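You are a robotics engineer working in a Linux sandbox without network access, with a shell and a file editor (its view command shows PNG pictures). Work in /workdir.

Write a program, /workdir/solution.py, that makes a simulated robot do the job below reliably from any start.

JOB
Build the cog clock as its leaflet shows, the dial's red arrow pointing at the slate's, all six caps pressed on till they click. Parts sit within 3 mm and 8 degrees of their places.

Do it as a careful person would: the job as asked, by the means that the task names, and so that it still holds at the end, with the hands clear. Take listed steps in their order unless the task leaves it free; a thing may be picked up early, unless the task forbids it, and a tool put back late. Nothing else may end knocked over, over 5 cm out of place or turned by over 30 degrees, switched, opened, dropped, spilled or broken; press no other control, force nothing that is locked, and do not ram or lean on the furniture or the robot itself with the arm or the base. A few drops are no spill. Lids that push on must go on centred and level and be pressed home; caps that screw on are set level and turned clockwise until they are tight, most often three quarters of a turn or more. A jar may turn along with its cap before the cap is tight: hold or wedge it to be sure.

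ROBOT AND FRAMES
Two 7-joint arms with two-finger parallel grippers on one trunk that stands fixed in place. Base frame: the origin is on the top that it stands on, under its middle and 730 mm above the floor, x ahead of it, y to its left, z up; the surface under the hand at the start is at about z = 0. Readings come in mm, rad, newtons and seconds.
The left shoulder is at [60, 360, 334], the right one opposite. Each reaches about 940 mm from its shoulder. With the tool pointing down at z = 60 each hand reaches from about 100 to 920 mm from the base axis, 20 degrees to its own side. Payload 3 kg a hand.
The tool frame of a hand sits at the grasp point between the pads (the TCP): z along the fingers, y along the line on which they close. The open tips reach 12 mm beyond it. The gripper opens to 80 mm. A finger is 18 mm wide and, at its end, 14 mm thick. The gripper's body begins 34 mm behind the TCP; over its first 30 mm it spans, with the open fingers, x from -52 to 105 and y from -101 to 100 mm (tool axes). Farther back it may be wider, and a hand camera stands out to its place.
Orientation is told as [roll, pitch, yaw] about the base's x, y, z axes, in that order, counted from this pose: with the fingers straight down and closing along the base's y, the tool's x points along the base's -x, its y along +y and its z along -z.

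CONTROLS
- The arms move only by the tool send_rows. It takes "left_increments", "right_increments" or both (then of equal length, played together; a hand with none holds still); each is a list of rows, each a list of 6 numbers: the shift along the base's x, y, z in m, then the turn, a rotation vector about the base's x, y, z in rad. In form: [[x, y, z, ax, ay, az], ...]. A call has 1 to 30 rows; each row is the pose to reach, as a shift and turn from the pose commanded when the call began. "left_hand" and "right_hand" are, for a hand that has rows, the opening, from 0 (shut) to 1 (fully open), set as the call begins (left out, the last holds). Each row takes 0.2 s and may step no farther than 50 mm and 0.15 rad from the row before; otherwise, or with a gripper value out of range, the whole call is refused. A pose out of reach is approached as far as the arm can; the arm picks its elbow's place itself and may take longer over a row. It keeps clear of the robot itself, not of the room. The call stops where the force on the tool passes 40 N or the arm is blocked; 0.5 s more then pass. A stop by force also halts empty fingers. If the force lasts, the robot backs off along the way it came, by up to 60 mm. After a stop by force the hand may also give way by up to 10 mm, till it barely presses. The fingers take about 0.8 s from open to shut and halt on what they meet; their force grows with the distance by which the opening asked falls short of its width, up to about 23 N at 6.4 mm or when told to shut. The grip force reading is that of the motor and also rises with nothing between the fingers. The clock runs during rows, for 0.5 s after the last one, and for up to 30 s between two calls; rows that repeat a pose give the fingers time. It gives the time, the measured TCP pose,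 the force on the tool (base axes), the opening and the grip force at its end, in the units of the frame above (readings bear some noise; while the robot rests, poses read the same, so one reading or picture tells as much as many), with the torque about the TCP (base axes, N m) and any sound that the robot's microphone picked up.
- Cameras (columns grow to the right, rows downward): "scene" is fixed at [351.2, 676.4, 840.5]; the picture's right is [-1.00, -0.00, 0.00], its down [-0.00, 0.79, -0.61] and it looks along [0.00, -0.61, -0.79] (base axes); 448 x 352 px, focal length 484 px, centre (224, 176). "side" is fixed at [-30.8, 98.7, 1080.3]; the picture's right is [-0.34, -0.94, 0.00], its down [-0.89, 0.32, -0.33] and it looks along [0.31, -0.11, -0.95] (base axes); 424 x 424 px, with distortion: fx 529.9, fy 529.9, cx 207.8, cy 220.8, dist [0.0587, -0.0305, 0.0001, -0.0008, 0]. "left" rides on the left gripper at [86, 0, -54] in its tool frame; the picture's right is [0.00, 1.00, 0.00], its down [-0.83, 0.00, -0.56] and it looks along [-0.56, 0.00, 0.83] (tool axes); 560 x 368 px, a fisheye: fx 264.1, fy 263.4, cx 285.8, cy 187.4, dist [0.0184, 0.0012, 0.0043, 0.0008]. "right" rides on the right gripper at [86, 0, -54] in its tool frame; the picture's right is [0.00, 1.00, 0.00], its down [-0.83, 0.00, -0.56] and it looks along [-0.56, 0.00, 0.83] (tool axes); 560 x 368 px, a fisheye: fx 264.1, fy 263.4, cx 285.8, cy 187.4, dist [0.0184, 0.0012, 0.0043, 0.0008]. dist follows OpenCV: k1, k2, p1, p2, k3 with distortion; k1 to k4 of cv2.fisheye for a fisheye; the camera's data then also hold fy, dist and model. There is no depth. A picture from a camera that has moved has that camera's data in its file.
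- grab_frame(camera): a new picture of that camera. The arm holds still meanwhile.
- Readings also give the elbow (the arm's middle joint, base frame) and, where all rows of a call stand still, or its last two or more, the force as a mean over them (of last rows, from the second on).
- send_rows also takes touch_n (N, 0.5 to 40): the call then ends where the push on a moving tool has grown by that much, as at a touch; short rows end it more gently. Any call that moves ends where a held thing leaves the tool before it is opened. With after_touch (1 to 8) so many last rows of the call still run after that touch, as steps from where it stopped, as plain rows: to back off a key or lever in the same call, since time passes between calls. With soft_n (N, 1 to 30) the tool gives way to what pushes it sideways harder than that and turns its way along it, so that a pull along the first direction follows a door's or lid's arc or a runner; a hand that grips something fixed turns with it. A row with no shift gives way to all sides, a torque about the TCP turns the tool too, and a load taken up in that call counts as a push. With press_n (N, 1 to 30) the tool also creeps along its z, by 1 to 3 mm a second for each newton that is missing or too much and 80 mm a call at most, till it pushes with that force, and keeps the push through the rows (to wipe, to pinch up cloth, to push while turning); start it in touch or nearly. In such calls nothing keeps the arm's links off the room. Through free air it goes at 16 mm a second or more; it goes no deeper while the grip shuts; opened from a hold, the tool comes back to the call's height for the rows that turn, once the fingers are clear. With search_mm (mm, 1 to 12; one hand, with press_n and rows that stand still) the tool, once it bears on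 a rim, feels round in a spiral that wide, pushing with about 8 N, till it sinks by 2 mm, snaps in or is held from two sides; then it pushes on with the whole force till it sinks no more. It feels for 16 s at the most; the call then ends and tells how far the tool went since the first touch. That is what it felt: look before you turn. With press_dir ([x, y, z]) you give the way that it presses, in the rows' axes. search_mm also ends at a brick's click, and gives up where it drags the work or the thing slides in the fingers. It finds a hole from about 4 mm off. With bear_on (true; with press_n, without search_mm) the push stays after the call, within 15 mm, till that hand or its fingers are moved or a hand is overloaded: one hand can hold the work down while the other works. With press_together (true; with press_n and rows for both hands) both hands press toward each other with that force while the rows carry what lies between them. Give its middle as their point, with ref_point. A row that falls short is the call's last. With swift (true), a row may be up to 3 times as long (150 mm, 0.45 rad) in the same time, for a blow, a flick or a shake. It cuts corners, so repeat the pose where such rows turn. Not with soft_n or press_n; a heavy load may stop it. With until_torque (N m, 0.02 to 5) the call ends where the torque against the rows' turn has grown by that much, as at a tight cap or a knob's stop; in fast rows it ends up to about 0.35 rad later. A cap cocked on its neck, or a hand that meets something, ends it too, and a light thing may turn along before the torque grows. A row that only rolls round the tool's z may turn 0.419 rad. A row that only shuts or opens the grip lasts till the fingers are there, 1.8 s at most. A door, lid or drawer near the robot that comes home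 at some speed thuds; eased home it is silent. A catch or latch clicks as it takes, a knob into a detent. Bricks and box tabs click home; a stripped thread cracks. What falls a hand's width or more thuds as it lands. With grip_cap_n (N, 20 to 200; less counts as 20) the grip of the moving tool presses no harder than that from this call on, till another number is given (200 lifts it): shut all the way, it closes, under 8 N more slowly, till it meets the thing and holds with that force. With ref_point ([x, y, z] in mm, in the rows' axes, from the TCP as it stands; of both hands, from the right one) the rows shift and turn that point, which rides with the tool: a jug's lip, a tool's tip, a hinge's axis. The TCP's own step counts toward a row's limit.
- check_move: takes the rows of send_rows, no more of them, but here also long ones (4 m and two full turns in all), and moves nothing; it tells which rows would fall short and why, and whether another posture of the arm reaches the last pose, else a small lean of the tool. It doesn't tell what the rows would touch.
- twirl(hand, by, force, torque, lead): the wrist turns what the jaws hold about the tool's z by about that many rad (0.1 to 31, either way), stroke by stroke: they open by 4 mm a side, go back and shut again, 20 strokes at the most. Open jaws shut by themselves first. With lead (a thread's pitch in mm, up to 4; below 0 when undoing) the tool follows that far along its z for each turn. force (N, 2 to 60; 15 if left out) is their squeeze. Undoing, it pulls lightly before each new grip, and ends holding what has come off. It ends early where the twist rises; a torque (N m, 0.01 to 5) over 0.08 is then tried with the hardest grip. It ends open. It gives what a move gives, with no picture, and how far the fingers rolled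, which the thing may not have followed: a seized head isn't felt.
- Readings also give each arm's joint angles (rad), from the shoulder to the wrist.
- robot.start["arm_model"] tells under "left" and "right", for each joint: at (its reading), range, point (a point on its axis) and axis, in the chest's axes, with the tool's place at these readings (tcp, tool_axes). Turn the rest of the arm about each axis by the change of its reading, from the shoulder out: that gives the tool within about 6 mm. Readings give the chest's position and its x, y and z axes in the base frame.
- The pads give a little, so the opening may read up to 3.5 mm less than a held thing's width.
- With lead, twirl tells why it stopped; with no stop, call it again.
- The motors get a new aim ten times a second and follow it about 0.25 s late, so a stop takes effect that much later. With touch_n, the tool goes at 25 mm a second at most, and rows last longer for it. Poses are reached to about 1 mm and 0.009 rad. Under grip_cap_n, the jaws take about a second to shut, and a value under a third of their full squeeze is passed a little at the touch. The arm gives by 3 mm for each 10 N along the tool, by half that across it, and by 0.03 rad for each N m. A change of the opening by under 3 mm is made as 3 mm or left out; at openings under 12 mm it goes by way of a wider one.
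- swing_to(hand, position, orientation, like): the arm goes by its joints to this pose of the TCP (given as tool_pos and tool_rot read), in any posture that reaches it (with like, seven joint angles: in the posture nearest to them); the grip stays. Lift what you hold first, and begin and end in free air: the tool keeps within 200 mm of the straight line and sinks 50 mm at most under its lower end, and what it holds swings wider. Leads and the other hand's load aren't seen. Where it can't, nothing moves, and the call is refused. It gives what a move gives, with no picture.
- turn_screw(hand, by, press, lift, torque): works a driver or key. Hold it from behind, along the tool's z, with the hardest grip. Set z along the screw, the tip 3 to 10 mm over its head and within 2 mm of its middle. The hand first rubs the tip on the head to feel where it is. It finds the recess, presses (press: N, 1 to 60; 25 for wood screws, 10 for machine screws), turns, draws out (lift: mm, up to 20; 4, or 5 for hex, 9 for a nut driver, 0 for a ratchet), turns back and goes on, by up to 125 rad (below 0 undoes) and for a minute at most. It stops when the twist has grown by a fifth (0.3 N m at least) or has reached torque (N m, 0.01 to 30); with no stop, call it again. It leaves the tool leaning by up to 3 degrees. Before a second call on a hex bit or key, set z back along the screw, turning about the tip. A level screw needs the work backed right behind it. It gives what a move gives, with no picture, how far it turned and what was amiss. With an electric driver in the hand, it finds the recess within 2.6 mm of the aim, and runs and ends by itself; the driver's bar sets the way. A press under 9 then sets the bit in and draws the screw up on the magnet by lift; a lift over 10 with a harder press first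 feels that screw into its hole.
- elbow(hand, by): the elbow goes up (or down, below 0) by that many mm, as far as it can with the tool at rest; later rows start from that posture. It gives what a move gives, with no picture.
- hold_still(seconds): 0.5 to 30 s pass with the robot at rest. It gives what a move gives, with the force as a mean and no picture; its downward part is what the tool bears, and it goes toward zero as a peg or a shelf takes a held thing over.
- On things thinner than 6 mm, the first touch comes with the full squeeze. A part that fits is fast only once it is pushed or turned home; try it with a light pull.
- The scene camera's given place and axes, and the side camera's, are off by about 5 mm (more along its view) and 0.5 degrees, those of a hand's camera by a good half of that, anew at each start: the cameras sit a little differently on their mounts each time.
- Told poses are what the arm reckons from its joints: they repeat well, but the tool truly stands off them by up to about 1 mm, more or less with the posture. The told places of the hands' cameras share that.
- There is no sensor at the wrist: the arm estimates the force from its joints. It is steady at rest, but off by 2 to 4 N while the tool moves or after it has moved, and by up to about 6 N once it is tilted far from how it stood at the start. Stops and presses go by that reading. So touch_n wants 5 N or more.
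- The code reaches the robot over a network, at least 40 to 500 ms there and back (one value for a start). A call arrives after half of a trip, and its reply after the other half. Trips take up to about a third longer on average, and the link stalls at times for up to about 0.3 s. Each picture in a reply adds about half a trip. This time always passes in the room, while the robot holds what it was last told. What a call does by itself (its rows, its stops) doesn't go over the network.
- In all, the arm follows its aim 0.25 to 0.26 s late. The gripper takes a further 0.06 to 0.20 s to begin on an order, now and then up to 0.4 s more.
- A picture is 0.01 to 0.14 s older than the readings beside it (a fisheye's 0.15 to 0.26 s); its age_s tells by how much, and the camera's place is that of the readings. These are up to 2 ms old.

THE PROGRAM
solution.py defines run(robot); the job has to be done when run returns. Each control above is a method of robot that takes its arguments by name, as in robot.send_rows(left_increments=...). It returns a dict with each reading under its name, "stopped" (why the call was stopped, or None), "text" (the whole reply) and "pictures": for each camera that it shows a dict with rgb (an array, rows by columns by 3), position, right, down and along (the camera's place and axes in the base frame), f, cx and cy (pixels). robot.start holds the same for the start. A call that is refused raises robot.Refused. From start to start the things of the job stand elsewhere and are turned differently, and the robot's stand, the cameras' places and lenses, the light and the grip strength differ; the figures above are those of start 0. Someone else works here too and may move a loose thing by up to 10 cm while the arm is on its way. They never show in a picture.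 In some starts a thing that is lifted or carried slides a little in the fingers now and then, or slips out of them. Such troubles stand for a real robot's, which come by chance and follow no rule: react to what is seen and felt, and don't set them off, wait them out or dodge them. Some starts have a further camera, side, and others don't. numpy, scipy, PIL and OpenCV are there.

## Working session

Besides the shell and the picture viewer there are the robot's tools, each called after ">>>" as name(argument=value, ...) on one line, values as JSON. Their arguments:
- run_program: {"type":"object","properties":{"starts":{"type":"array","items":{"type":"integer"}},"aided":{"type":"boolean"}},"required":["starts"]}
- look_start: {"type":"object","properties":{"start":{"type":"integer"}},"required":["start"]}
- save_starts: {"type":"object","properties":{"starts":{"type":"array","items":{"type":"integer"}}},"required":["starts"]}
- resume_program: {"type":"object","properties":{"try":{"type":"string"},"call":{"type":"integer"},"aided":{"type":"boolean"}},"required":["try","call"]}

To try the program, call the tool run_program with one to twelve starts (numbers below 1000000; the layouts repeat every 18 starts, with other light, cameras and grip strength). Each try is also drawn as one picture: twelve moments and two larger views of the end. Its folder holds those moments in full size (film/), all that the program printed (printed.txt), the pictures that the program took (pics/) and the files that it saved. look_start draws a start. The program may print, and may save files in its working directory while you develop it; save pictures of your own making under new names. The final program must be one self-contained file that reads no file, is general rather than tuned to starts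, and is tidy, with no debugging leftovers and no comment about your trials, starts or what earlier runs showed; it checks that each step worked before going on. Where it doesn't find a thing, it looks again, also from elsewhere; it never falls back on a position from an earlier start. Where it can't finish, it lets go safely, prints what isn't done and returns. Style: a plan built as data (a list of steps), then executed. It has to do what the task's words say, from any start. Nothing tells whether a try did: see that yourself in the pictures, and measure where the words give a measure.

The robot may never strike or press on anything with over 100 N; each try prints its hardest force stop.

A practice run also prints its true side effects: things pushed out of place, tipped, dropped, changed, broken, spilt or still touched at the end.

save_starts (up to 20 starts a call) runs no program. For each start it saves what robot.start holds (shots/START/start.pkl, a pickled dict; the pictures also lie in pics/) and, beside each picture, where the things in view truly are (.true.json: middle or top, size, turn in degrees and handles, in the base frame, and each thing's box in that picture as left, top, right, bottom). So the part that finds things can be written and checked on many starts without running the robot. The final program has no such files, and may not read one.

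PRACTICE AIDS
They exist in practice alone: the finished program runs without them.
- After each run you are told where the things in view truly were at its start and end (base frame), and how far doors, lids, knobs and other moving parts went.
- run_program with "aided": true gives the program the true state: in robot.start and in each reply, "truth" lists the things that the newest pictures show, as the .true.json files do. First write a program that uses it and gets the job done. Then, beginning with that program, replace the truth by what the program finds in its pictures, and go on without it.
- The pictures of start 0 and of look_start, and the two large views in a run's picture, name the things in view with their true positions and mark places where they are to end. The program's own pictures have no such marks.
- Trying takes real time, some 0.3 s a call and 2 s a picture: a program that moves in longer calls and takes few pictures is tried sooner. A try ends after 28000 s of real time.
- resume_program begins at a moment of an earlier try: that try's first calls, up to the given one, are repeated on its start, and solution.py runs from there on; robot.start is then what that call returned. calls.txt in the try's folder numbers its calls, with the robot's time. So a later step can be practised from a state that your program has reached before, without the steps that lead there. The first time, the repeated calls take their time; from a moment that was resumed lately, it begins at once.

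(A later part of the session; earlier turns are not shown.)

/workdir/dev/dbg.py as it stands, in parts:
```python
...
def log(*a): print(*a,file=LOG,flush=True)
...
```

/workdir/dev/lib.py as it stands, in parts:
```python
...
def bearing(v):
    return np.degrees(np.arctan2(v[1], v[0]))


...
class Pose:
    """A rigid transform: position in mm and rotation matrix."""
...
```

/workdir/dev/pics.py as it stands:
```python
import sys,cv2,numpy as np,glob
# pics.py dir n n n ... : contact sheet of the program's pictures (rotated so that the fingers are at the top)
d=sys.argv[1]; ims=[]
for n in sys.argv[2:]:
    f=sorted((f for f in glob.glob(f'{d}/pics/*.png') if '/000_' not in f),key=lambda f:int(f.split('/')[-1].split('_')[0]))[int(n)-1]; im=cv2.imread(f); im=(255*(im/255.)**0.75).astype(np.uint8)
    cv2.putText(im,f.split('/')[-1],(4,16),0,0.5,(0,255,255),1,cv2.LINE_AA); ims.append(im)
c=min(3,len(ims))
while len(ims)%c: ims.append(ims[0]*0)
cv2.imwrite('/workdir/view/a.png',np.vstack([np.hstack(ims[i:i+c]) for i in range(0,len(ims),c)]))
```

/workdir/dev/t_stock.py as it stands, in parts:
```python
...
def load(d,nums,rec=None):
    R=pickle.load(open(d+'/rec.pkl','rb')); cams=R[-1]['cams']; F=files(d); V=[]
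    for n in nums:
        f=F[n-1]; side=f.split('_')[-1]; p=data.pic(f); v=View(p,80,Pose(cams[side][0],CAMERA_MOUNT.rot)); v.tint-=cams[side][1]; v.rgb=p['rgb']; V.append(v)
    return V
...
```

```bash
cd /workdir; cat dev/src/30_vision.py; cat dev/dbg.py; cat dev/build.py; cat dev/brief.py
```

```text
# ---------------------------------------------------------------- pictures

CAMERA_MOUNT = Pose([86, 0, -54], np.c_[Y, [-0.8268, 0, -0.5625], [-0.5625, 0, 0.8268]])
PAD_CORNERS = np.array([[10.7, 8.2, 6.85], [10.1, 8.4, -6.95], [-5.6, 6.95, -7.65]])


def mirrored_boxes(low, high, opening):
    """A box on one finger, given from the pad's face outward, and its twin on the other finger."""
    low, high = np.add(low, Y * opening / 2), np.add(high, Y * opening / 2)
    return [(low, high), (np.array([low[0], -high[1], low[2]]), np.array([high[0], -low[1], high[2]]))]


def finger_boxes(opening):
    pieces = [([-9, 0, -6], [9, 14, 12]), ([-9, 5, -14], [9, 21, -6]),
              ([-10, 9, -22], [10, 26, -14]), ([-10.5, 3, -34], [10.5, 26.5, -22])]
    return [box for low, high in pieces for box in mirrored_boxes(low, high, opening)]


BODY_BOXES = [(np.array(low), np.array(high)) for low, high in [
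    ([-19, -101, -46], [19, 101, -34]), ([-32, -104, -105], [32, 104, -46]), ([-52, -23, -88], [-28, 23, -45]),
    ([20, -15, -105], [105, 15, -61]), ([78, -15, -82], [97, 15, -50]), ([-46, -46, -210], [46, 46, -105])]]


def sample(image, pixels, kind=cv2.INTER_LINEAR):
    pixels = np.ascontiguousarray(pixels, np.float32)
    grid = pixels if pixels.ndim == 3 else pixels[:, None]
    values = cv2.remap(image, grid, None, kind, borderMode=cv2.BORDER_REPLICATE)
    return values if pixels.ndim == 3 else values[:, 0]


class View:
    """A picture from a hand's fisheye camera.

    The mount is the camera's true place on the tool. Colours are kept as tint (log of red and of blue over
    green), which shadows hardly change, and as light (log of brightness).
    """

    def __init__(self, picture, opening, mount=CAMERA_MOUNT):
        axes = np.array([picture["right"], picture["down"], picture["along"]], float).T
        self.tool = Pose(picture["position"], Rotation.from_matrix(axes).as_matrix()) @ CAMERA_MOUNT.inv
        self.pose = self.tool @ mount
        self.opening, self.mask = opening, None
        self.focal = np.array([picture["f"], picture["fy"]])
        self.centre = np.array([picture["cx"], picture["cy"]])
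        self.lens = np.r_[picture["dist"][::-1], 1]
        rgb = np.asarray(picture["rgb"], np.float32)
        self.size = np.array(rgb.shape[1::-1])
        logs = np.log(cv2.GaussianBlur(rgb, (0, 0), 0.7) + 4)
        self.tint = np.dstack([logs[..., 0] - logs[..., 1], logs[..., 2] - logs[..., 1]])
        self.light = logs.mean(axis=2)
        self.slopes = self.colour_slopes(rgb)
        self.blockers = [(Solid.box(*box), self.tool) for box in finger_boxes(opening) + BODY_BOXES[:1]]

    @staticmethod
    def colour_slopes(rgb):
        """Gradients of brightness and of two colour contrasts, relative to the brightness around."""
        around = cv2.GaussianBlur(rgb, (0, 0), 6.0) + 14
        smooth = cv2.GaussianBlur(rgb, (0, 0), 0.6)
        mix = np.array([[1 / 3, 1 / 3, 1 / 3], [2, -2, 0], [0, -1.4, 1.4]], np.float32)
        return [(cv2.Scharr(smooth, -1, dx, 1 - dx, scale=1 / 32) / around) @ mix.T for dx in (1, 0)]

    def project(self, points):
        q = (np.asarray(points, float) - self.pose.pos) @ self.pose.rot
        r = np.hypot(q[..., 0], q[..., 1]) + 1e-9
        theta = np.arctan2(r, q[..., 2])
        return self.centre + self.focal * q[..., :2] * (theta * np.polyval(self.lens, theta ** 2) / r)[..., None]

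    def rays(self, pixels):
        xy = (np.asarray(pixels, float) - self.centre) / self.focal
        bent = np.linalg.norm(xy, axis=-1) + 1e-9
        theta = bent
        for _ in range(6):
            theta = bent / np.polyval(self.lens, theta ** 2)
        return np.concatenate([xy * (np.sin(theta) / bent)[..., None], np.cos(theta)[..., None]], -1) @ self.pose.rot.T

    def on_level(self, pixels, z):
        """Where the rays of these pixels meet the level plane at height z."""
        rays = self.rays(pixels)
        return self.pose.pos + rays * ((z - self.pose.pos[2]) / np.minimum(rays[..., 2], -1e-3))[..., None]

    @property
    def pixels(self):
        return np.dstack(np.meshgrid(np.arange(self.size[0]), np.arange(self.size[1])))

    def scale(self, point):
        """Pixels to the millimetre at a point."""
        return self.focal[0] / np.linalg.norm(point - self.pose.pos)

    def unhidden(self):
        """The pixels that show the top and not the robot."""
        if self.mask is None:
            coarse = self.pixels[2::4, 2::4]
            seen = self.sees(self.on_level(coarse.reshape(-1, 2), 2), ROBOT_BLOCKERS).reshape(coarse.shape[:2])
            self.mask = cv2.resize(cv2.erode(np.uint8(seen), np.ones((3, 3))), self.size) > 0
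        return self.mask

    def board_tint(self):
        """The tints seen where the middle of the work lies; most of these are the board's."""
        ground = self.on_level(self.pixels[::4, ::4], BOARD_TOP)
        middle = (np.abs(ground[..., 0] - 340) < 170) & (np.abs(ground[..., 1]) < 380)
        return self.tint[::4, ::4][self.unhidden()[::4, ::4] & middle]

    def in_frame(self, pixels, border=4):
        inside = np.all((pixels > border) & (pixels < self.size - 1 - border), axis=-1)
        return inside & (np.linalg.norm((pixels - self.centre) / self.focal, axis=-1) < 1.02)

    def sees(self, points, blockers=()):
        seen = self.in_frame(self.project(points))
        for solid, pose in [*self.blockers, *blockers]:
            back = pose.inv
            seen[seen] = ~solid.hides(back @ points[seen], back @ self.pose.pos)
        return seen


# ---------------------------------------------------------------- fitting a shape to pictures


class Trace:
    """The edges of a shape at a pose that one view should show."""

    STEP = 0.5

    def __init__(self, shape, pose, view, blockers, colour=None):
        eye = pose.inv @ view.pose.pos
        to_eye = unit(eye - shape.points)
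        facing_a, facing_b = (shape.face_a * to_eye).sum(1), (shape.face_b * to_eye).sum(1)
        paint = shape.style >= Shape.PAINT
        outline = ((facing_a > 0) != (facing_b > 0)) & ~paint
        crease = (shape.style == Shape.CREASE) & (np.minimum(facing_a, facing_b) > 0.1)
        keep = np.flatnonzero(outline | crease | (paint & (facing_a > 0.2)))
        for solid in shape.solids:
            keep = keep[~solid.hides(shape.points[keep], eye)]
        keep = keep[view.sees(pose @ shape.points[keep], blockers)]
        self.view, self.colour, self.count = view, colour, len(keep)
        self.style, self.outline, self.paint = shape.style[keep], outline[keep], paint[keep]
        self.firm = self.outline | self.paint
        across = unit(np.cross(to_eye[keep], shape.along[keep]))
        outward = shape.face_b[keep] + shape.face_a[keep] * ~self.paint[:, None]
        self.across = (across * np.where((across * outward).sum(1) < 0, -1, 1)[:, None]) @ pose.rot.T
        self.points = pose @ shape.points[keep]
        self.pixels = view.project(self.points)
        normal = view.project(self.points + self.across) - self.pixels
        self.scale, self.normal = np.linalg.norm(normal, axis=1), unit(normal)[:, None]
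        self.length = np.linalg.norm(view.project(self.points + shape.along[keep] @ pose.rot.T) - self.pixels, axis=1)

    def evidence(self, shifts, kind=cv2.INTER_CUBIC):
        """For each piece of edge and each shift in pixels: the strength of a like edge there, and the belief in it."""
        places, normal = self.pixels[:, None] + shifts, self.normal
        gx, gy = (sample(slope, places, kind) for slope in self.view.slopes)
        over, beside = gx * normal[..., :1] + gy * normal[..., 1:], gy * normal[..., :1] - gx * normal[..., 1:]
        strength = np.maximum(np.linalg.norm(over, axis=2) - 0.6 * np.linalg.norm(beside, axis=2), 0)
        strength[self.paint[:, None] & (over[..., 0] > 0)] = 0
        for style, sign in (Shape.LIGHT_LINE, 1), (Shape.DARK_LINE, -1):
            rows = self.style == style
            if rows.any():
                flanks = [sum(sample(slope, (places + 1.5 * side * normal)[rows], kind)[..., 0] * normal[rows, :, i]
                              for i, slope in enumerate(self.view.slopes)) * -side * sign for side in (-1, 1)]
                strength[rows] = np.sqrt(np.maximum(flanks, 0).prod(axis=0))
        belief = strength ** 2 / (strength ** 2 + 0.04 ** 2)
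        if self.colour:
            own = 0.15 + 0.85 * self.colour.likeness(sample(self.view.tint, places - 1.5 * normal))
            if self.colour.dark:
                own = own * np.where(over[..., 0] > 0, 1, 0.3)
            belief[self.outline] *= own[self.outline]
        return strength, belief

    def matches(self, reach):
        """For each piece of edge: how many pixels off its best match within the reach lies, and the trust in that match."""
        offsets = np.arange(-reach, reach + 0.01, self.STEP)
        s, belief = self.evidence(offsets[:, None] * self.normal)
        peak = (s[:, 1:-1] >= s[:, :-2]) & (s[:, 1:-1] > s[:, 2:])
        merit = peak * belief[:, 1:-1] * np.exp(-0.5 * (offsets[1:-1] / (0.6 * reach)) ** 2)
        rows, best = np.arange(self.count), (merit * s[:, 1:-1] ** 0.3).argmax(axis=1) + 1
        before, top, after = s[rows, best - 1], s[rows, best], s[rows, best + 1]
        fine = np.clip(0.5 * (after - before) / (2 * top - before - after + 1e-9), -0.5, 0.5)
        return offsets[best] + self.STEP * fine, belief[rows, best] * (merit.max(axis=1) > 0)

    def net(self, match, doubt):
        """The length of edge found, less a toll on the length sought that the doubt adds to."""
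        weight, toll = self.length * np.where(self.firm, 1, 0.6), np.where(self.firm, 0.4, 0.25) + doubt
        return weight @ match - weight @ toll


def freedom(shifts=(), turns=()):
    """The ways in which a fit may move a pose: each vector's length is the likely shift in mm or turn in degrees."""
    return np.transpose([np.r_[v, 0, 0, 0] for v in shifts] + [np.r_[0, 0, 0, np.radians(v)] for v in turns])


FREE = freedom(5 * np.eye(3), 15 * np.eye(3))
FLAT = freedom([5 * X, 5 * Y], [30 * Z])


class Fit:
    """A shape that is moved, within its freedom, till its edges lie on edges in the views.

    Each view may stand off its told place by the play. Net tells how well the views bear the pose out,
    and share is the part of the outline that was found.
    """

    def __init__(self, shape, pose, views, ways=FREE, blockers=(), colour=None, play=0.0, doubt=0.0):
        self.shape, self.pose, self.views, self.ways = shape, pose, views, ways
        self.blockers, self.colour, self.play, self.doubt = blockers, colour, play, doubt
        self.moved = np.zeros(ways.shape[1] + 3 * len(views))
        self.net = self.share = 0.0

    def traces(self):
        nudges = self.play * self.moved[self.ways.shape[1]:].reshape(-1, 3)
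        traces = [Trace(self.shape, self.pose.shifted(nudge), view, self.blockers, self.colour)
                  for view, nudge in zip(self.views, nudges)]
        return {i: trace for i, trace in enumerate(traces) if trace.count}

    def seek(self, radius):
        """Slides the shape level, by up to the radius in mm, to where the views show most of its edges."""
        steps = np.arange(-radius, radius + 1.0)
        shifts = np.array([(x, y, 0) for x, y in product(steps, steps)])
        score = np.zeros((len(steps), len(steps)), np.float32)
        for trace in self.traces().values():
            middle = trace.points.mean(axis=0)
            _, belief = trace.evidence(trace.view.project(middle + shifts) - trace.view.project(middle), cv2.INTER_LINEAR)
            own = np.float32(trace.net(belief, self.doubt)).reshape(score.shape)
            score += 0.3 * own + 0.7 * cv2.dilate(own, None)
        self.pose, self.net = self.pose.shifted(shifts[score.argmax()]), score.max()
        return self

    def refine(self, *reaches):
        """One round for each reach, the distance in pixels within which edges are sought."""
        for reach in reaches:
            traces, pivot = self.traces(), self.pose @ self.shape.points.mean(axis=0)
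            if not traces:
                break
            slope = np.vstack([t.scale[:, None] * np.c_[np.c_[t.across, np.cross(t.points - pivot, t.across)] @ self.ways,
                               np.kron(np.eye(len(self.views))[i], self.play * t.across)] for i, t in traces.items()])
            offset, trust = np.hstack([trace.matches(reach) for trace in traces.values()])
            trust = trust * np.hstack([t.length * np.where(t.firm, 1, 0.4) for t in traces.values()]) / 8
            step = np.zeros_like(self.moved)
            for width in (reach, reach / 2, reach / 4):
                weight = trust / (1 + ((offset - slope @ step) / width) ** 2)
                stiffness = np.eye(len(step)) + slope.T @ (slope * weight[:, None])
                step = np.linalg.solve(stiffness, slope.T @ (weight * offset) - self.moved)
            self.moved = self.moved + step
            change = self.ways @ step[:self.ways.shape[1]]
            self.pose = self.pose.turned(Rotation.from_rotvec(change[3:]).as_matrix(), pivot).shifted(change[:3])
        return self

    def judge(self, slack=0.8):
        net = found = sought = 0.0
        for trace in self.traces().values():
            offset, trust = trace.matches(max(2.5, 2 * slack))
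            match = trust * np.exp(-0.5 * (offset / slack) ** 2)
            net += trace.net(match, self.doubt)
            found += trace.length[trace.firm] @ match[trace.firm]
            sought += trace.length[trace.firm].sum()
        self.net, self.share = net, found / (sought + 5)
        return self


def best(fits, count):
    return sorted(fits, key=lambda fit: -fit.net)[:count]


def best_fit(fits, *reaches):
    return best((fit.refine(*reaches).judge() for fit in fits), 1)[0]


def pad_shape(opening):
    """The edges of the dark finger pads that stand out in the hand's own pictures."""
    shape = Shape(1.0)
    for side in (-1, 1):
        tip, heel, far = (PAD_CORNERS + Y * opening / 2) * [1, side, 1]
        inward = -side * Y
        shape.edge(heel + Z, tip - Z, X, inward, Shape.PAINT)
        shape.edge(heel + 1.3 * inward - X, far + X, -Z, inward, Shape.PAINT)
        shape.edge(tip + inward, tip + 6 * inward, X, -Z, Shape.PAINT)
        shape.edge(far + inward, far + 5 * inward, -Z, X, Shape.PAINT)
    return shape


def find_mount(picture, opening):
    """Where the camera truly sits on its hand, judged by where it sees the finger pads."""
    view, pads = View(picture, opening), pad_shape(opening)
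    view.blockers = []
    guesses = [view.tool @ Pose(CAMERA_MOUNT.rot @ offset) for offset in product((-4, 0, 4), (-4, 0, 4), (-4, 4))]
    fit = best_fit([Fit(pads, guess, [view], freedom(20 * np.eye(3))) for guess in guesses], 8, 6, 4, 3, 2, 2)
    return CAMERA_MOUNT.shifted(-(view.tool.inv @ fit.pose).pos)


def commonest_tint(tints):
    """The densest cluster among the redder half of these tints."""
    centre = np.median(tints[tints[:, 0] > np.median(tints[:, 0])], axis=0)
    for _ in range(5):
        centre = tints[np.linalg.norm(tints - centre, axis=1) < 0.05].mean(axis=0)
    return centre


import time,pickle
LOG=open('log.txt','w')
def log(*a): print(*a,file=LOG,flush=True)
REC=[]
P=lambda p:(p.pos,p.rot)
def r1(v): return np.round(v,1).tolist()
class Spy:
    def __init__(s,robot): s.r=robot; s.start=robot.start; s.Refused=robot.Refused; s.truth=[]; s.n=0; s.pic=0; s.seen={}; s.touched=set(); s.t=0
    def watch(s):
        for t in s.truth:
            k=t['name']
            if 'cap' in k or 'short' in k or any(n in k for n in s.touched): continue
            if k in s.seen and np.linalg.norm(np.subtract(t['centre'],s.seen[k]))>6: log('  MOVED',s.n,k,s.seen[k],t['centre'],'hand passed at',r1(min((boxes_gaps(hand_boxes(o),(p.inv@s.seen[k])[None])[0] for p,o in TRAIL),default=0)))
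            s.seen[k]=t['centre']
    def __getattr__(s,name):
        def call(**k):
            try: o=getattr(s.r,name)(**k)
            except s.Refused as e: s.n+=1; log('  #',s.n,name,'REFUSED',str(e)[:200]); raise
            s.n+=1; s.t=o.get('time',s.t)
            if name=='grab_frame': s.truth=o.get('truth') or []; s.pic+=1; s.watch()
            side='left' if 'left_increments' in k or k.get('hand')=='left' else 'right'
            opts={a:b for a,b in k.items() if 'increments' not in a and a not in('position','orientation','like','press_dir')}
            if name=='check_move':
                if 'fall short' in o['text']: log('  #',s.n,'check',o['text'][o['text'].index('(row'):][:90].replace('\n',' '))
            elif name!='grab_frame' and (o.get('stopped') or 'heard' in o['text']):
                log('  #',s.n,name,opts,r1(o[side+'_tool_pos']),'F',r1(o[side+'_contact_force']),'w',o[side+'_gripper_width'],(o.get('stopped') or '').split('; the commanded')[0].replace('the force on the tool changed by as much as was asked','touch').split(': ',1)[-1][:150],[l for l in o['text'].split('\n') if 'heard' in l] or '')
            if name=='swing_to' and np.abs(np.subtract(o[side+'_joint angles'],k['like'])).max()>0.35: log('  #',s.n,'swing off',r1(o[side+'_joint angles']),r1(k['like']))
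            return o
        return call
_note=Arm.note
TRAIL=[]
def note(arm,reply):
    try: _note(arm,reply)
    finally:
        B=arm.linkage.balls(arm.posture[None])[0]; g=(solids_gap(POST,B)-Linkage.RADII); h=solids_gap(POST,arm.pose@hand_points(27)).min()
        q,sl=arm.linkage.solve([arm.pose]); d=np.linalg.norm(arm.linkage.balls(q)[0][:2].mean(0)-B[:2].mean(0))
        if d>140 and reply.get('time',0)>7 and abs(d-getattr(arm,'dev',0))>25: log('  ELBOW',arm.side,round(d),r1(arm.pose.pos),r1(arm.posture))
        if d<=140 or abs(d-getattr(arm,'dev',0))>25: arm.dev=d
        if min(g.min(),h)<4: log('  NEAR POST',arm.side,r1(g),r1(h),r1(arm.posture))
Arm.note=note
_send=Arm.send
MOVES=[]
def send(arm,poses,**k):
    TRAIL.extend((p,round(arm.opening)) for p in in_steps(arm.aim,poses,10,5)); del TRAIL[:-600]; q,a=arm.posture,arm.aim
    try: return _send(arm,poses,**k)
    finally:
        if not all(a.near(p,30,10) for p in poses): MOVES.append((arm.robot.n,arm.side,q,[P(p) for p in [a,*poses]],arm.posture,P(arm.pose))); pickle.dump(MOVES,open('moves.pkl','wb'))
Arm.send=send
Plain=Builder
class Builder(Plain):
    def __init__(s,robot): s.spy=Spy(robot); super().__init__(s.spy)
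    def carry_out(s,step):
        log('STEP',s.spy.n,step.part,step.pin,f't {s.spy.t:.0f} cpu {time.process_time():.0f}'); s.step=step
        try: super().carry_out(step)
        except Stuck as e: log('FAILED',e); raise
    def retire(s):
        super().retire(); log('END',s.spy.n,f'p{s.spy.pic} t {s.spy.t:.0f} cpu {time.process_time():.0f}')
    def true(s,kind,mid):
        T=[t for t in s.spy.truth if kind.name in t['name']]
        t=min(T,key=lambda t:np.linalg.norm(mid-t['centre']),default=None)
        return t if t and np.linalg.norm(mid-t['centre'])<25 else None
    def err(s,kind,pose):
        m=pose@((kind.hull.min(0)+kind.hull.max(0))/2); t=s.true(kind,m)
        return f"e{r1(m-t['centre'])} tilt {pose.tilt:.0f}/{t['tilt']} ey {wrap(pose.yaw-t['yaw'],kind.period) if kind.period else 0:.1f}" if t else f"tilt {pose.tilt:.0f}"
    def examine(s,spot,kinds):
        t=time.process_time(); p=super().examine(spot,kinds)
        log(' examine',s.spy.n,f'p{s.spy.pic}',r1(spot.middle),spot.spread,'->',p and (p.kind.name,r1(p.middle),s.err(p.kind,p.pose)),f'{time.process_time()-t:.0f}s')
        s.rec('examine',s.busy,kinds=[k.name for k in kinds],middle=spot.middle,spread=spot.spread,found=p and (p.kind.name,P(p.pose))); return p
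    def take_stock(s):
        super().take_stock(); log(' stock',s.spy.n,len(s.scene.loose),'slate',r1(s.scene.slate.pos),round(s.scene.slate.yaw,1))
    def take(s,part,options):
        t=time.process_time(); options=list(options); s.spy.touched.add(part.kind.name); s.tk=''
        arm=super().take(part,options)
        log(' take',s.spy.n,part.kind.name,len(options),arm and (arm.side,arm.opening,'hub',r1(arm.load.middle),'tilt',round(180-arm.pose.tilt),'yaw',round(bearing(-arm.pose.rot[:,0])),'j',r1(arm.posture[1:4])),s.tk,f'{time.process_time()-t:.0f}s'); return arm
    def debug_take(s,arm,part,fit):
        s.tk=f'p{s.spy.pic} sh{fit.share:.2f} d{r1((fit.pose.pos-part.pose.pos)@arm.pose.rot)[:2]}'; s.rec('take',arm,part=(part.kind.name,P(part.pose)))
        if fit.share<0.3: log('  pre-grasp',s.tk)
    def push(s,part):
        t=time.process_time(); r=super().push(part); log(' push',s.spy.n,part.kind.name,r1(part.middle),r and (s.busy.side,r1(s.pushed_from[-1].pos),'tilt',round(180-s.busy.pose.tilt),'to',r1(s.scene.loose[-1].middle)),f'{time.process_time()-t:.0f}s'); return r
    def put_aside(s,arm):
        load=arm.load; super().put_aside(arm); log(' aside',s.spy.n,r1(s.scene.loose[-1].middle),'tilt',round(load.carried(arm.pose).pose.tilt))
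    def debug_load(s,arm,view,firm,slid,fit):
        s.rec('load',arm); k=arm.load.kind; was=view.tool@arm.load.pose
        d=lambda f:f"sh{f.share:.2f} net{f.net:.0f} d{r1((f.pose@k.core-was@k.core)@view.tool.rot)} r{r1(np.degrees(rotvec(f.pose.rot@was.rot.T))@view.tool.rot)[1:]}"
        log('  load',s.spy.n,f'p{s.spy.pic}','firm',d(firm),s.err(k,fit.pose),'| SLID '+d(slid) if fit is slid else f'| {slid.net-firm.net:.0f}')
    def debug_slate(s,view,fit):
        log('  slate',f"sh{fit.share:.2f} d{r1(fit.pose.pos-s.scene.slate.pos)} yaw {fit.pose.yaw:.1f} tilt {fit.pose.tilt:.1f}")
    def debug_brink(s,arm,end,nudge): s.br=(nudge,r1(((arm.pose.pos-end.pos)*(X+Y))@end.rot)[:2])
    def debug_entry(s,arm,end,brink,ok):
        log('  entry',s.spy.n,ok,'nudge,brink',*s.br,'at',r1(((arm.pose.pos-end.pos)*(X+Y))@end.rot)[:2],'depth',r1(brink-arm.pose.pos[2]),arm.side); s.rec('push',arm,ok=ok,end=P(end),at=P(arm.pose))
    def seat(s,arm,step):
        r=super().seat(arm,step); log('  seated',s.spy.n,r1(r),arm.sounds); return r
    def rec(s,what,arm,**k):
        REC.append(dict(what=what,pic=s.spy.pic,side=arm.side,opening=arm.opening,mount=arm.mount.pos,tint=arm.board_tint,slate=P(s.scene.slate),board=(P(s.scene.board),s.scene.board_half),cams={a.side:(a.mount and a.mount.pos,a.board_tint) for a in s.arms},seated=[(p.kind.name,P(p.pose)) for p in s.scene.seated],load=arm.load and (arm.load.kind.name,P(arm.load.pose)),step=(s.step.part,s.step.pin,s.step.yaw),truth=s.spy.truth,**k)); pickle.dump(REC,open('rec.pkl','wb'))
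    def debug_confirm(s,kind,view,seen,fit):
        s.rec('confirm',s.busy)
        log('  confirm',s.spy.n,f'p{s.spy.pic}',f"sh{fit.share:.2f} d{r1(fit.pose.pos-seen.pos)} dyaw {wrap(fit.pose.yaw-seen.yaw):.1f}",s.err(kind,fit.pose))
import glob,sys,re
def build(extra=None,out='/workdir/solution.py',strip=False):
    src='\n\n\n'.join(open(f).read().strip() for f in sorted(glob.glob('/workdir/dev/src/*.py')))
    if strip:
        src=re.sub(r'; log\(.*','',''.join(l for l in src.splitlines(True) if 'self.debug_' not in l))
    for e in extra or (): src+='\n\n\n'+open(e).read()
    open(out,'w').write(src.rstrip()+'\n')
if __name__=='__main__':
    build(out='/workdir/dev/lib.py')
    if sys.argv[1:]==['final']: build(strip=True)
    elif sys.argv[1:]: build(sys.argv[1:])
import sys,re
# brief.py run [from-call]: the log without the routine lines
for d in sys.argv[1].split(','):
    lo=int(sys.argv[2]) if len(sys.argv)>2 else 0; n=0; checks=0; print('==',d)
    for l in open(f'/workdir/runs/{d}/log.txt'):
        m=re.match(r'\s*(?:# |STEP |[a-z]+ |MOVED )(\d+)',l); n=int(m.group(1)) if m else n
        if n<lo: continue
        w=l.split()
        if w[0]=='#' and w[2]=='check': checks+=1; continue
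        if w[0]=='slate' and float(w[1][2:])>0.4: continue
        if w[0]=='load' and 'SLID' not in l and float(w[4][2:])>0.3: continue
        if w[0]=='entry' and w[2]=='True': continue
        if w[0]=='#' and 'touch' in l.split(' w ')[-1] : continue
        if w[0]=='#' and 'snap' in l: continue
        if w[0]=='seated' and abs(float(w[2]))<1.5: continue
        if w[0]=='confirm' and float(w[3][2:])>0.3: continue
        if not lo:
            if w[0]=='examine' and 'None' not in l and 'tilt 0' in l: continue
            if w[0]=='take' and 'None' not in l and w[-1]<'4s' and len(w[-1])<3 and not checks: continue
            if w[0]=='STEP': print(f"[{w[1]} {' '.join(w[2:-4])}]",end=' '); continue
        print((f'({checks} checks)' if checks else '')+re.sub(r"[',]",'',l.rstrip())[:170]); checks=0
```

```bash
cd /workdir; cat dev/src/10_geometry.py | sed -n 1,125p; ls runs | tail -15; python - <<'E'
import re
for l in open('/workdir/runs/062_start1050/log.txt'):
    pass
E
grep -n "STEP" runs/062_start1050/log.txt | tail -6
```

```text
from contextlib import suppress
from dataclasses import dataclass, replace
from functools import cache, cached_property, partial
from itertools import chain, compress, islice, product

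import cv2
import numpy as np
from scipy.spatial.distance import cdist
from scipy.spatial.transform import Rotation
from scipy.stats import siegelslopes


class Stuck(Exception):
    """The job can't be finished."""


class Trouble(Exception):
    """A step did not go as planned, and may be tried again."""


class Slip(Trouble):
    """A part left the fingers unbidden."""

    def __init__(self, part):
        super().__init__(f"the {part.kind.name} slipped out of the fingers")
        self.part = part


# ---------------------------------------------------------------- geometry

X, Y, Z = np.eye(3)
TOOL_DOWN = np.diag([-1.0, 1.0, -1.0])


def unit(v):
    return v / (np.linalg.norm(v, axis=-1, keepdims=True) + 1e-12)


def turn(axis, degrees):
    return Rotation.from_rotvec(np.radians(degrees) * unit(np.asarray(axis, float))).as_matrix()


def rotvec(rot):
    return Rotation.from_matrix(rot).as_rotvec()


def angle(u, v):
    return np.degrees(np.arccos(np.clip(unit(u) @ unit(v), -1, 1)))


def wrap(degrees, period=360):
    return (degrees + period / 2) % period - period / 2


def bearing(v):
    return np.degrees(np.arctan2(v[1], v[0]))


def swing(u, v):
    """The least rotation that takes direction u to direction v."""
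    normal = np.cross(u, v)
    return turn(normal if np.linalg.norm(normal) > 1e-9 else X, angle(u, v))


def tool_rot(yaw, pitch=0.0):
    """The tool pointing down, pitched so that its camera rises, and turned about the vertical."""
    return turn(Z, yaw) @ turn(Y, pitch) @ TOOL_DOWN


def circle(radius, sides=24):
    t = np.arange(sides) * 2 * np.pi / sides
    return radius * np.c_[np.cos(t), np.sin(t)]


class Pose:
    """A rigid transform: position in mm and rotation matrix."""

    def __init__(self, pos=(0, 0, 0), rot=np.eye(3)):
        self.pos, self.rot = np.array(pos, float), np.array(rot, float)

    def __matmul__(self, other):
        if isinstance(other, Pose):
            return Pose(self @ other.pos, self.rot @ other.rot)
        return np.asarray(other, float) @ self.rot.T + self.pos

    @property
    def inv(self):
        return Pose(-self.rot.T @ self.pos, self.rot.T)

    @property
    def axis(self):
        return self.rot[:, 2]

    @property
    def tilt(self):
        return angle(self.axis, Z)

    @property
    def yaw(self):
        return bearing((swing(self.axis, Z) @ self.rot)[:, 0])

    def shifted(self, by):
        return Pose(self.pos + by, self.rot)

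    def turned(self, rot, about=None):
        about = self.pos if about is None else about
        return Pose(about + rot @ (self.pos - about), rot @ self.rot)

    def toward(self, other, share):
        rot = Rotation.from_rotvec(share * rotvec(other.rot @ self.rot.T)).as_matrix()
        return Pose(self.pos + share * (other.pos - self.pos), rot @ self.rot)

    def gap(self, other):
        """Distance in mm and angle in degrees to another pose."""
        return np.linalg.norm(other.pos - self.pos), np.degrees(np.linalg.norm(rotvec(other.rot @ self.rot.T)))

    def near(self, other, distance, degrees):
        return bool(np.all(np.less(self.gap(other), (distance, degrees))))


def looking(point, rot, at):
    """The pose, turned so, that has the point at the given place in its own frame."""
    return Pose(point - rot @ at, rot)


059_start896
060_start896
061_start896
062_start1009
062_start1030
062_start1050
062_start1071
062_start1090
062_start1113
062_start1130
062_start1150
062_start1160
062_start1183
062_start1205
062_start1213
121:STEP 639 cap right t 857 cpu 75
133:STEP 719 cap upper right t 967 cpu 80
148:STEP 797 dial centre t 1074 cpu 94
163:STEP 862 hour hand centre t 1168 cpu 104
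184:STEP 1033 minute hand centre t 1365 cpu 122
192:STEP 1066 cap centre t 1414 cpu 124
```

```bash
cd /workdir; awk '/STEP.*dial/{f=1} f' runs/062_start1050/log.txt | cut -c1-220
```

```text
STEP 797 dial centre t 1074 cpu 94
 examine 813 p92 [331.2, -410.2, 17.0] 10 -> ('dial', [332.1, -409.6, 18.0], 'tilt 0') 2s
  ELBOW right 179 [331.0, -408.3, 55.3] [-0.2, 0.1, -0.2, 2.9, -2.0, 0.1, -0.7]
 take 822 dial 72 ('right', 14.9, 'hub', [-0.1, 0.0, 11.7], 'tilt', 12, 'yaw', 128, 'j', [0.1, -0.2, 2.9]) p93 sh0.68 d[0.6, 0.1] 2s
  # 825 send_rows {} [436.6, -357.3, 129.0] F [0.1, -0.7, 1.7] w 0.0 the held thing left the tool 
  TROUBLE the dial slipped out of the fingers
 examine 838 p95 [438.5, -360.8, 25.6] 40 -> ('dial', [424.7, -376.9, 18.0], 'tilt 0') 3s
 take 848 dial 72 ('right', 14.9, 'hub', [-0.3, 0.0, 11.5], 'tilt', 12, 'yaw', -14, 'j', [0.2, 0.1, 2.7]) p96 sh0.71 d[0.1, -0.5] 1s
  load 853 p97 firm sh0.71 net355 d[-0.2, -0.1, -0.2] r[0.2, 0.1] tilt 0 | -74
  slate sh0.88 d[-0.8, 0.5, 1.1] yaw 0.8 tilt 0.1
  entry 857 True nudge,brink (0, 0) [0.3, 0.3] at [-0.1, -0.1] depth 3.6 right
  # 859 send_rows {'touch_n': 8} [412.1, -116.8, 72.1] F [-0.4, 0.5, 2.3] w 14.9 touch 
  seated 861 0.9 
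  slate sh0.87 d[0.4, -0.1, 0.7] yaw 0.8 tilt 0.1
  confirm 862 p98 sh0.82 d[-0.1, 0.2, -0.3] dyaw 0.5 tilt 0
STEP 862 hour hand centre t 1168 cpu 104
 stock 932 6 slate [411.7, -115.5, 24.0] 0.8
 examine 950 p113 [227.4, -155.7, 17.0] 10 -> ('minute hand', [227.8, -155.2, 16.5], 'tilt 0') 4s
 examine 964 p115 [194.2, -232.8, 17.0] 10 -> ('hour hand', [195.0, -231.9, 16.5], 'tilt 0') 4s
 take 983 hour hand 88 ('left', 13.9, 'hub', [-0.3, -0.0, 12.8], 'tilt', 25, 'yaw', 57, 'j', [0.6, 0.2, 2.1]) p116 sh0.55 d[-0.0, 0.2] 1s
  load 987 p117 firm sh0.30 net-14 d[-0.1, -0.1, -0.1] r[0.0, -1.0] tilt 0 | -4
  slate sh0.91 d[-0.4, -0.3, 0.4] yaw 0.8 tilt 0.2
  entry 992 True nudge,brink (0, 0) [-0.3, -0.4] at [-0.3, 0.0] depth 6.7 left
  seated 996 -0.5 
  slate sh0.93 d[0.5, 0.4, 0.7] yaw 0.8 tilt 0.2
  confirm 997 p118 sh0.56 d[0.2, 0.3, 0.3] dyaw 10.4 tilt 0
  slate sh0.82 d[0.5, 0.6, 0.4] yaw 0.8 tilt 0.2
  confirm 1009 p119 sh0.56 d[0.3, 0.5, -0.9] dyaw 8.8 tilt 0
  TROUBLE the hour hand does not sit right
 take 1020 hour hand 88 ('right', 14.9, 'hub', [0.2, -0.0, 3.8], 'tilt', 12, 'yaw', 142, 'j', [0.1, 0.1, 2.6]) p120 sh0.39 d[-0.2, -0.3] 1s
  load 1024 p121 firm sh0.46 net27 d[-0.7, 0.1, -0.0] r[0.1, 0.8] tilt 0 | -13
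  slate sh0.61 d[0.5, 0.2, 0.5] yaw 0.9 tilt 0.0
  entry 1028 True nudge,brink (0, 0) [0.1, 0.3] at [-0.2, 0.4] depth 4.2 right
  seated 1032 -0.2 
  slate sh0.72 d[0.5, 0.6, 0.4] yaw 0.9 tilt 0.2
  confirm 1033 p122 sh0.37 d[0.1, 0.0, 0.0] dyaw -3.4 tilt 0
STEP 1033 minute hand centre t 1365 cpu 122
 take 1051 minute hand 88 ('left', 14.2, 'hub', [0.5, -0.0, 9.6], 'tilt', 0, 'yaw', -9, 'j', [0.5, 0.0, 2.2]) p123 sh0.69 d[-0.2, -0.0] 1s
  load 1056 p124 firm sh0.36 net11 d[-1.5, 0.1, -0.0] r[0.0, -0.6] tilt 0 | -20
  slate sh0.90 d[-1.3, -0.0, 0.5] yaw 0.7 tilt 0.1
  entry 1061 True nudge,brink (0, 0) [-0.6, -0.6] at [-1.3, 0.4] depth 6.3 left
  seated 1065 -0.3 
  slate sh0.93 d[-0.1, 0.3, 0.7] yaw 0.7 tilt 0.1
  confirm 1066 p125 sh0.56 d[-0.2, 0.2, -1.3] dyaw -0.4 tilt 0
STEP 1066 cap centre t 1414 cpu 124
 examine 1086 p127 [202.3, -337.8, 17.0] 10 -> ('cap', [205.0, -336.9, 18.0], 'tilt 0') 2s
 take 1106 cap 96 ('left', 14.9, 'hub', [-0.3, 0.0, 10.8], 'tilt', 12, 'yaw', 178, 'j', [1.0, 0.5, 1.4]) p128 sh0.58 d[-0.7, -0.2] 1s
  load 1110 p129 firm sh0.53 net16 d[-0.4, 0.0, -0.0] r[-0.0, 0.0] tilt 0 | -6
  slate sh0.74 d[0.3, 0.0, 0.7] yaw 0.6 tilt 0.1
  entry 1114 True nudge,brink (0, 0) [0.1, 0.1] at [0.4, 0.8] depth 4.6 left
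  # 1115 send_rows {'touch_n': 8} [414.1, -114.6, 102.4] F [-0.8, 1.4, 0.5] w 14.9 touch 
  seated 1117 2.0 
  slate sh0.77 d[0.4, 0.2, 0.5] yaw 0.7 tilt 0.0
  confirm 1118 p130 sh0.74 d[-0.0, 0.3, 1.5] dyaw 0.0 tilt 0
  # 1126 send_rows {'press_n': 22} [413.3, -114.8, 108.2] F [-4.8, 7.9, 23.3] w 0.0  ['heard: snap']
END 1134 p130 t 1508 cpu 129
```

```bash
cd /workdir; python dev/pics.py runs/062_start1050 98 116 117 118 119 120 121 122 124 125 129 130; ls runs/062_start1050 | head -20
```

```text
calls.txt
film
film.png
log.txt
moves.pkl
pics
printed.txt
rec.pkl
solution.py
```

View /workdir/view/a.png

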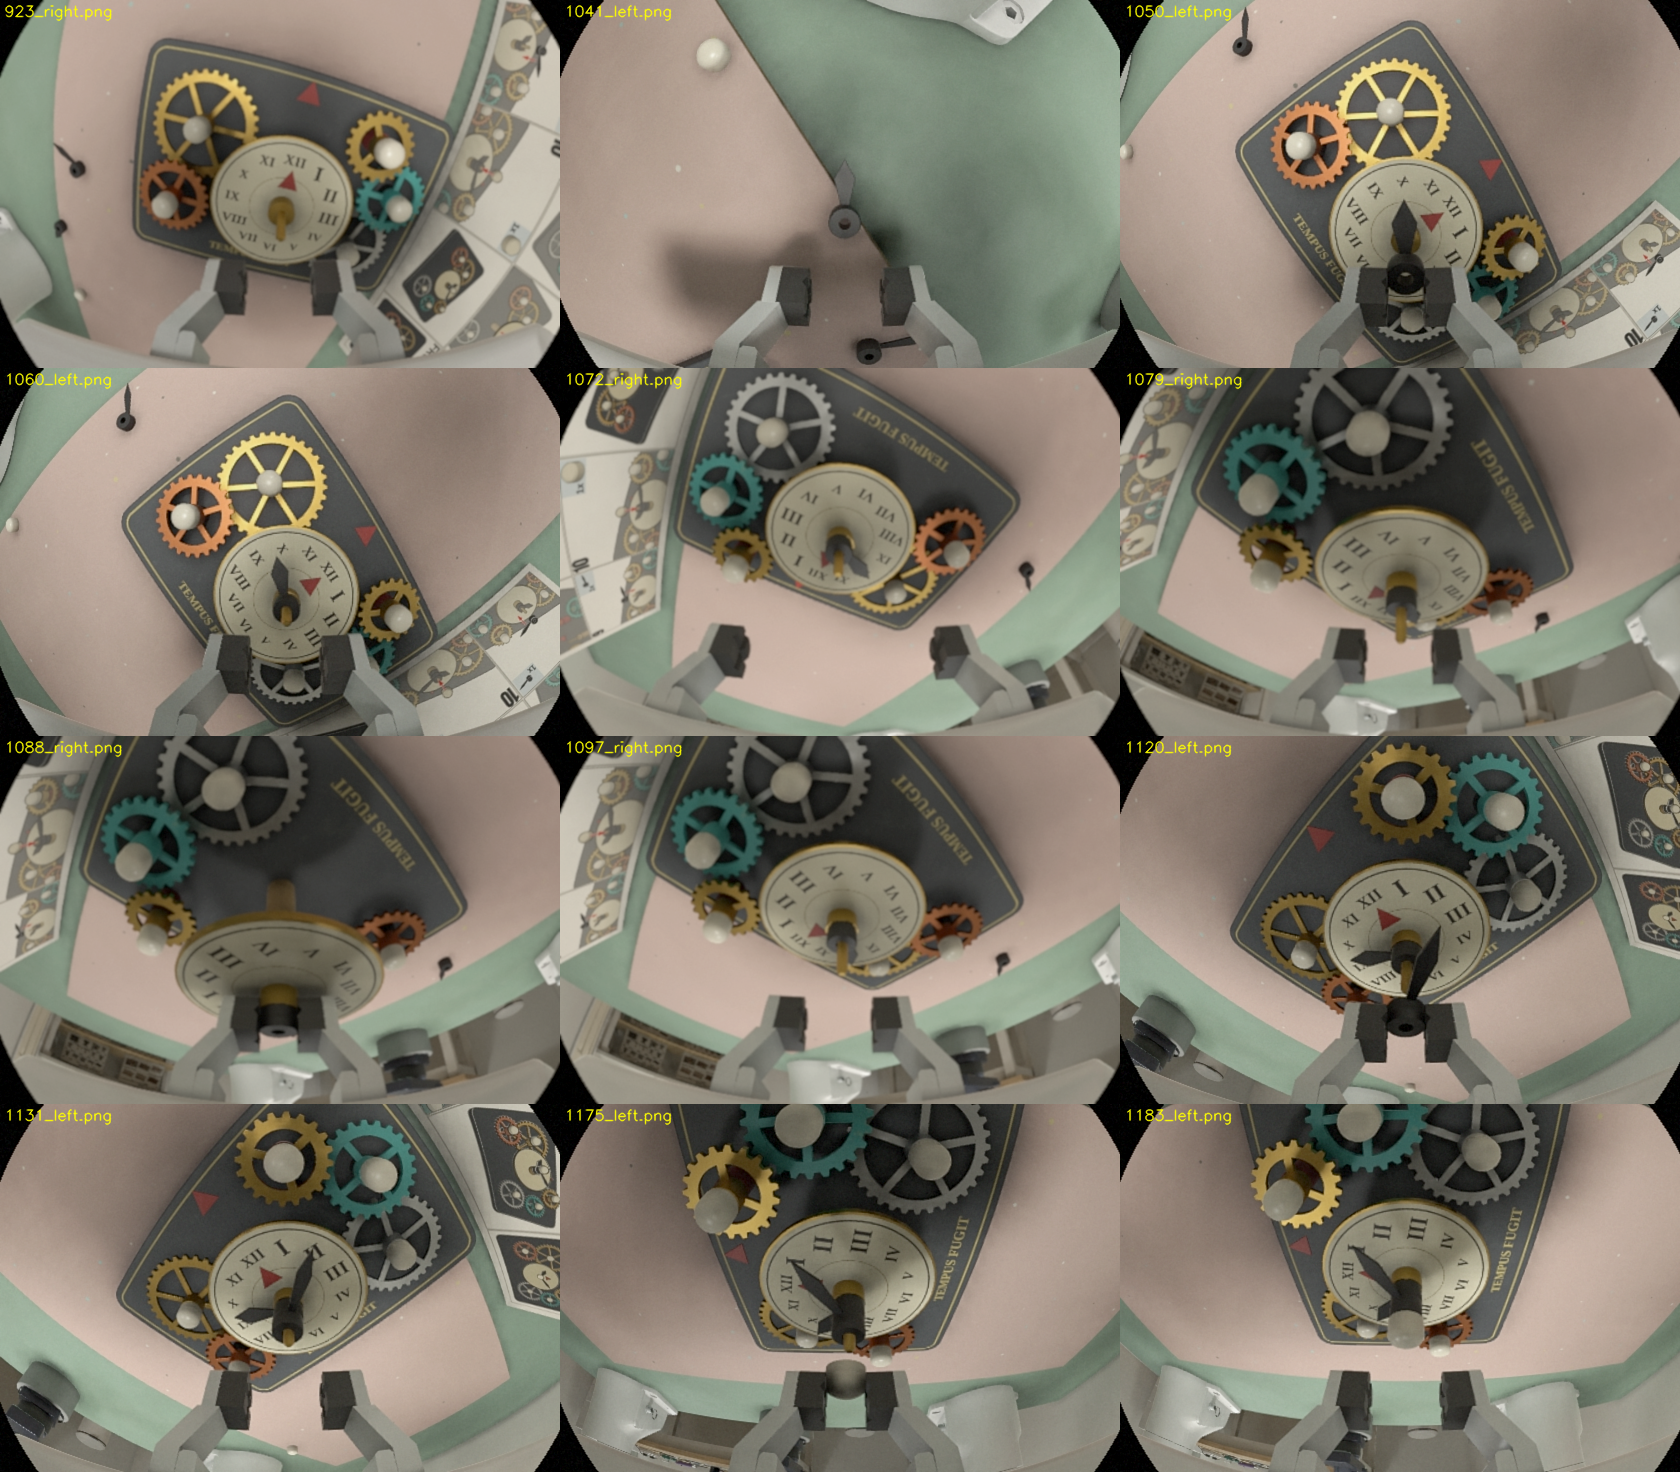

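```bash
cd /workdir; awk '/STEP.*short spacer/{f=1} /STEP.*teal/{f=0} f' runs/062_start1183/log.txt | cut -c1-240; sed -n 445,470p runs/062_start1183/calls.txt | cut -c1-220; python - <<'E'
import pickle,numpy as np,sys
sys.path.insert(0,'/workdir/dev')
from lib import *
M=pickle.load(open('/workdir/runs/062_start1183/moves.pkl','rb'))
for n,side,q,poses,q2,end in M:
    if 450<=n<=470:
        print(n,side,len(poses))
        for p in poses[::max(1,len(poses)//8)]+[poses[-1],end]:
            P=Pose(*p); print('   ',np.round(P.pos,1),round(180-P.tilt),round(bearing(-P.rot[:,0])))
E
```

```text
STEP 338 short spacer left t 439 cpu 35
 examine 358 p50 [264.3, -499.9, 5.0] 10 -> ('minute hand', [272.1, -487.3, 5.5], 'tilt 2') 5s
 examine 372 p52 [98.6, 59.6, 5.0] 10 -> ('short spacer', [97.7, 59.9, 5.0], 'tilt 0') 4s
 take 391 short spacer 96 ('left', 14.7, 'hub', [0.0, 0.0, 12.6], 'tilt', 25, 'yaw', -2, 'j', [0.2, 0.1, 2.8]) p53 sh0.60 d[-1.0, 0.1] 1s
  load 395 p54 firm sh0.37 net2 d[-0.6, -0.1, -0.1] r[-0.0, 0.0] tilt 0 | -9
  slate sh0.93 d[-0.5, 0.8, 0.5] yaw -158.9 tilt 0.5
  entry 400 True nudge,brink (0, 0) [-0.4, -0.4] at [-0.4, 0.2] depth 6.8 left
  seated 404 -0.4 
  slate sh0.94 d[0.2, -0.2, 0.4] yaw -158.9 tilt 0.4
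  confirm 405 p55 sh0.55 d[0.1, -0.2, -0.7] dyaw 0.0 tilt 0
STEP 405 short spacer right t 532 cpu 45
 examine 426 p57 [199.2, 212.6, 17.0] 10 -> ('short spacer', [199.9, 212.9, 17.0], 'tilt 0') 5s
 take 440 short spacer 96 ('right', 14.7, 'hub', [-0.7, -0.0, 10.9], 'tilt', 12, 'yaw', -44, 'j', [0.6, 0.1, 2.1]) p58 sh0.47 d[0.8, -0.4] 1s
  load 444 p59 firm sh0.38 net3 d[0.8, -0.1, 0.1] r[0.0, -0.0] tilt 0 | -9
  slate sh0.90 d[-0.6, -0.6, 0.7] yaw -158.9 tilt 0.1
  entry 446 True nudge,brink (0, 0) [0.0, 0.0] at [-0.3, -0.3] depth 4.0 right
  # 448 send_rows {'touch_n': 8} [304.7, -154.0, 41.8] F [0.0, -0.8, 0.8] w 14.5 touch 
  seated 450 2.1 
  slate sh0.87 d[-0.2, -0.3, 0.5] yaw -158.9 tilt 0.2
  confirm 451 p60 sh0.31 d[-0.1, 0.0, -0.3] dyaw 0.0 tilt 0
  slate sh0.91 d[0.0, 1.0, 1.1] yaw -158.9 tilt 0.2
  confirm 459 p61 sh0.59 d[-0.3, 0.1, 2.4] dyaw 0.0 tilt 0
  TROUBLE the short spacer does not sit right
  # 466 send_rows {} [306.5, -148.5, 73.3] F [0.6, -1.1, 1.8] w 80.1 the force on the tool passed its limit at 73 N (the readings are from after the stop) 
  TROUBLE the right arm was stopped on its way
 take 478 short spacer 96 ('right', 14.5, 'hub', [0.2, 0.0, 10.5], 'tilt', 12, 'yaw', 66, 'j', [0.0, 0.0, 2.8]) p62 sh0.34 d[1.8, 0.4] 1s
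  load 483 p63 firm sh0.36 net-1 d[-0.8, -0.0, -0.0] r[0.0, -0.0] tilt 0 | -2
  slate sh0.88 d[-0.6, -1.3, 0.7] yaw -159.0 tilt 0.1
  entry 487 True nudge,brink (0, 0) [0.7, 0.1] at [0.4, -0.1] depth 4.4 right
  # 489 send_rows {'touch_n': 8} [303.8, -155.9, 41.5] F [0.0, -1.0, 1.3] w 14.5 touch 
  seated 491 2.1 
  slate sh0.86 d[0.2, -0.0, 0.8] yaw -159.0 tilt 0.2
  confirm 492 p64 sh0.41 d[-0.0, 0.0, 0.2] dyaw 0.0 tilt 0
445 584.8 s send_rows
446 588.3 s send_rows
447 590.8 s send_rows
448 592.3 s send_rows
449 593.8 s send_rows
450 595.5 s send_rows
451 595.6 s grab_frame
452 596.3 s check_move
453 598.0 s send_rows
454 599.6 s swing_to
455 599.8 s check_move
456 601.5 s send_rows
457 602.6 s send_rows
458 604.5 s send_rows
459 604.7 s grab_frame
460 606.2 s send_rows
461 606.9 s check_move
462 608.4 s send_rows
463 610.0 s swing_to
464 610.2 s check_move
465 611.9 s send_rows
466 613.1 s send_rows
467 614.4 s send_rows
468 615.1 s check_move
469 616.2 s send_rows
470 617.5 s send_rows
450 right 6
    [ 304.7 -154.    41.8] 12 66
    [ 304.7 -154.    53.2] 12 66
    [ 304.7 -154.    64.7] 12 66
    [ 304.7 -154.    76.2] 12 66
    [ 304.7 -154.    87.7] 12 66
    [ 304.7 -154.    87.7] 12 66
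    [ 304.7 -154.    87.7] 12 66
    [ 304.3 -153.9   87.2] 12 66
453 right 6
    [ 304.5 -154.    87.5] 12 66
    [ 304.5 -154.   102.5] 12 66
    [ 325.6 -163.2  121.6] 12 66
    [ 346.7 -172.4  140.8] 12 66
    [ 367.8 -181.6  160. ] 12 66
    [ 367.8 -181.6  160. ] 12 66
    [ 367.8 -181.6  160. ] 12 66
    [ 368.2 -181.5  160.4] 12 66
456 right 6
    [ 294.3 -104.6  160.1] 48 100
    [ 294.5 -104.8  160. ] 48 100
    [ 294.5 -104.8  132.7] 48 100
    [ 294.5 -104.8  105.4] 48 100
    [ 294.5 -104.8   78.1] 48 100
    [ 294.5 -104.8   78.1] 48 100
    [ 294.5 -104.8   78.1] 48 100
    [ 294.1 -105.    77.9] 48 100
462 right 5
    [ 294.6 -105.1   83.1] 48 100
    [ 294.6 -105.1   98.1] 48 100
    [ 294.6 -105.1  129.1] 48 100
    [ 294.6 -105.1  160. ] 48 100
    [ 294.6 -105.1  160. ] 48 100
    [ 294.6 -105.1  160. ] 48 100
    [ 295.1 -105.1  160.1] 48 100
465 right 6
    [ 348.7 -169.5  160.2] 12 66
    [ 348.2 -169.1  160. ] 12 66
    [ 334.4 -162.2  135.4] 12 66
    [ 320.7 -155.3  110.7] 12 66
    [ 306.9 -148.4   86.1] 12 66
    [ 306.9 -148.4   86.1] 12 66
    [ 306.9 -148.4   86.1] 12 66
    [ 306.4 -147.9   86. ] 12 66
```

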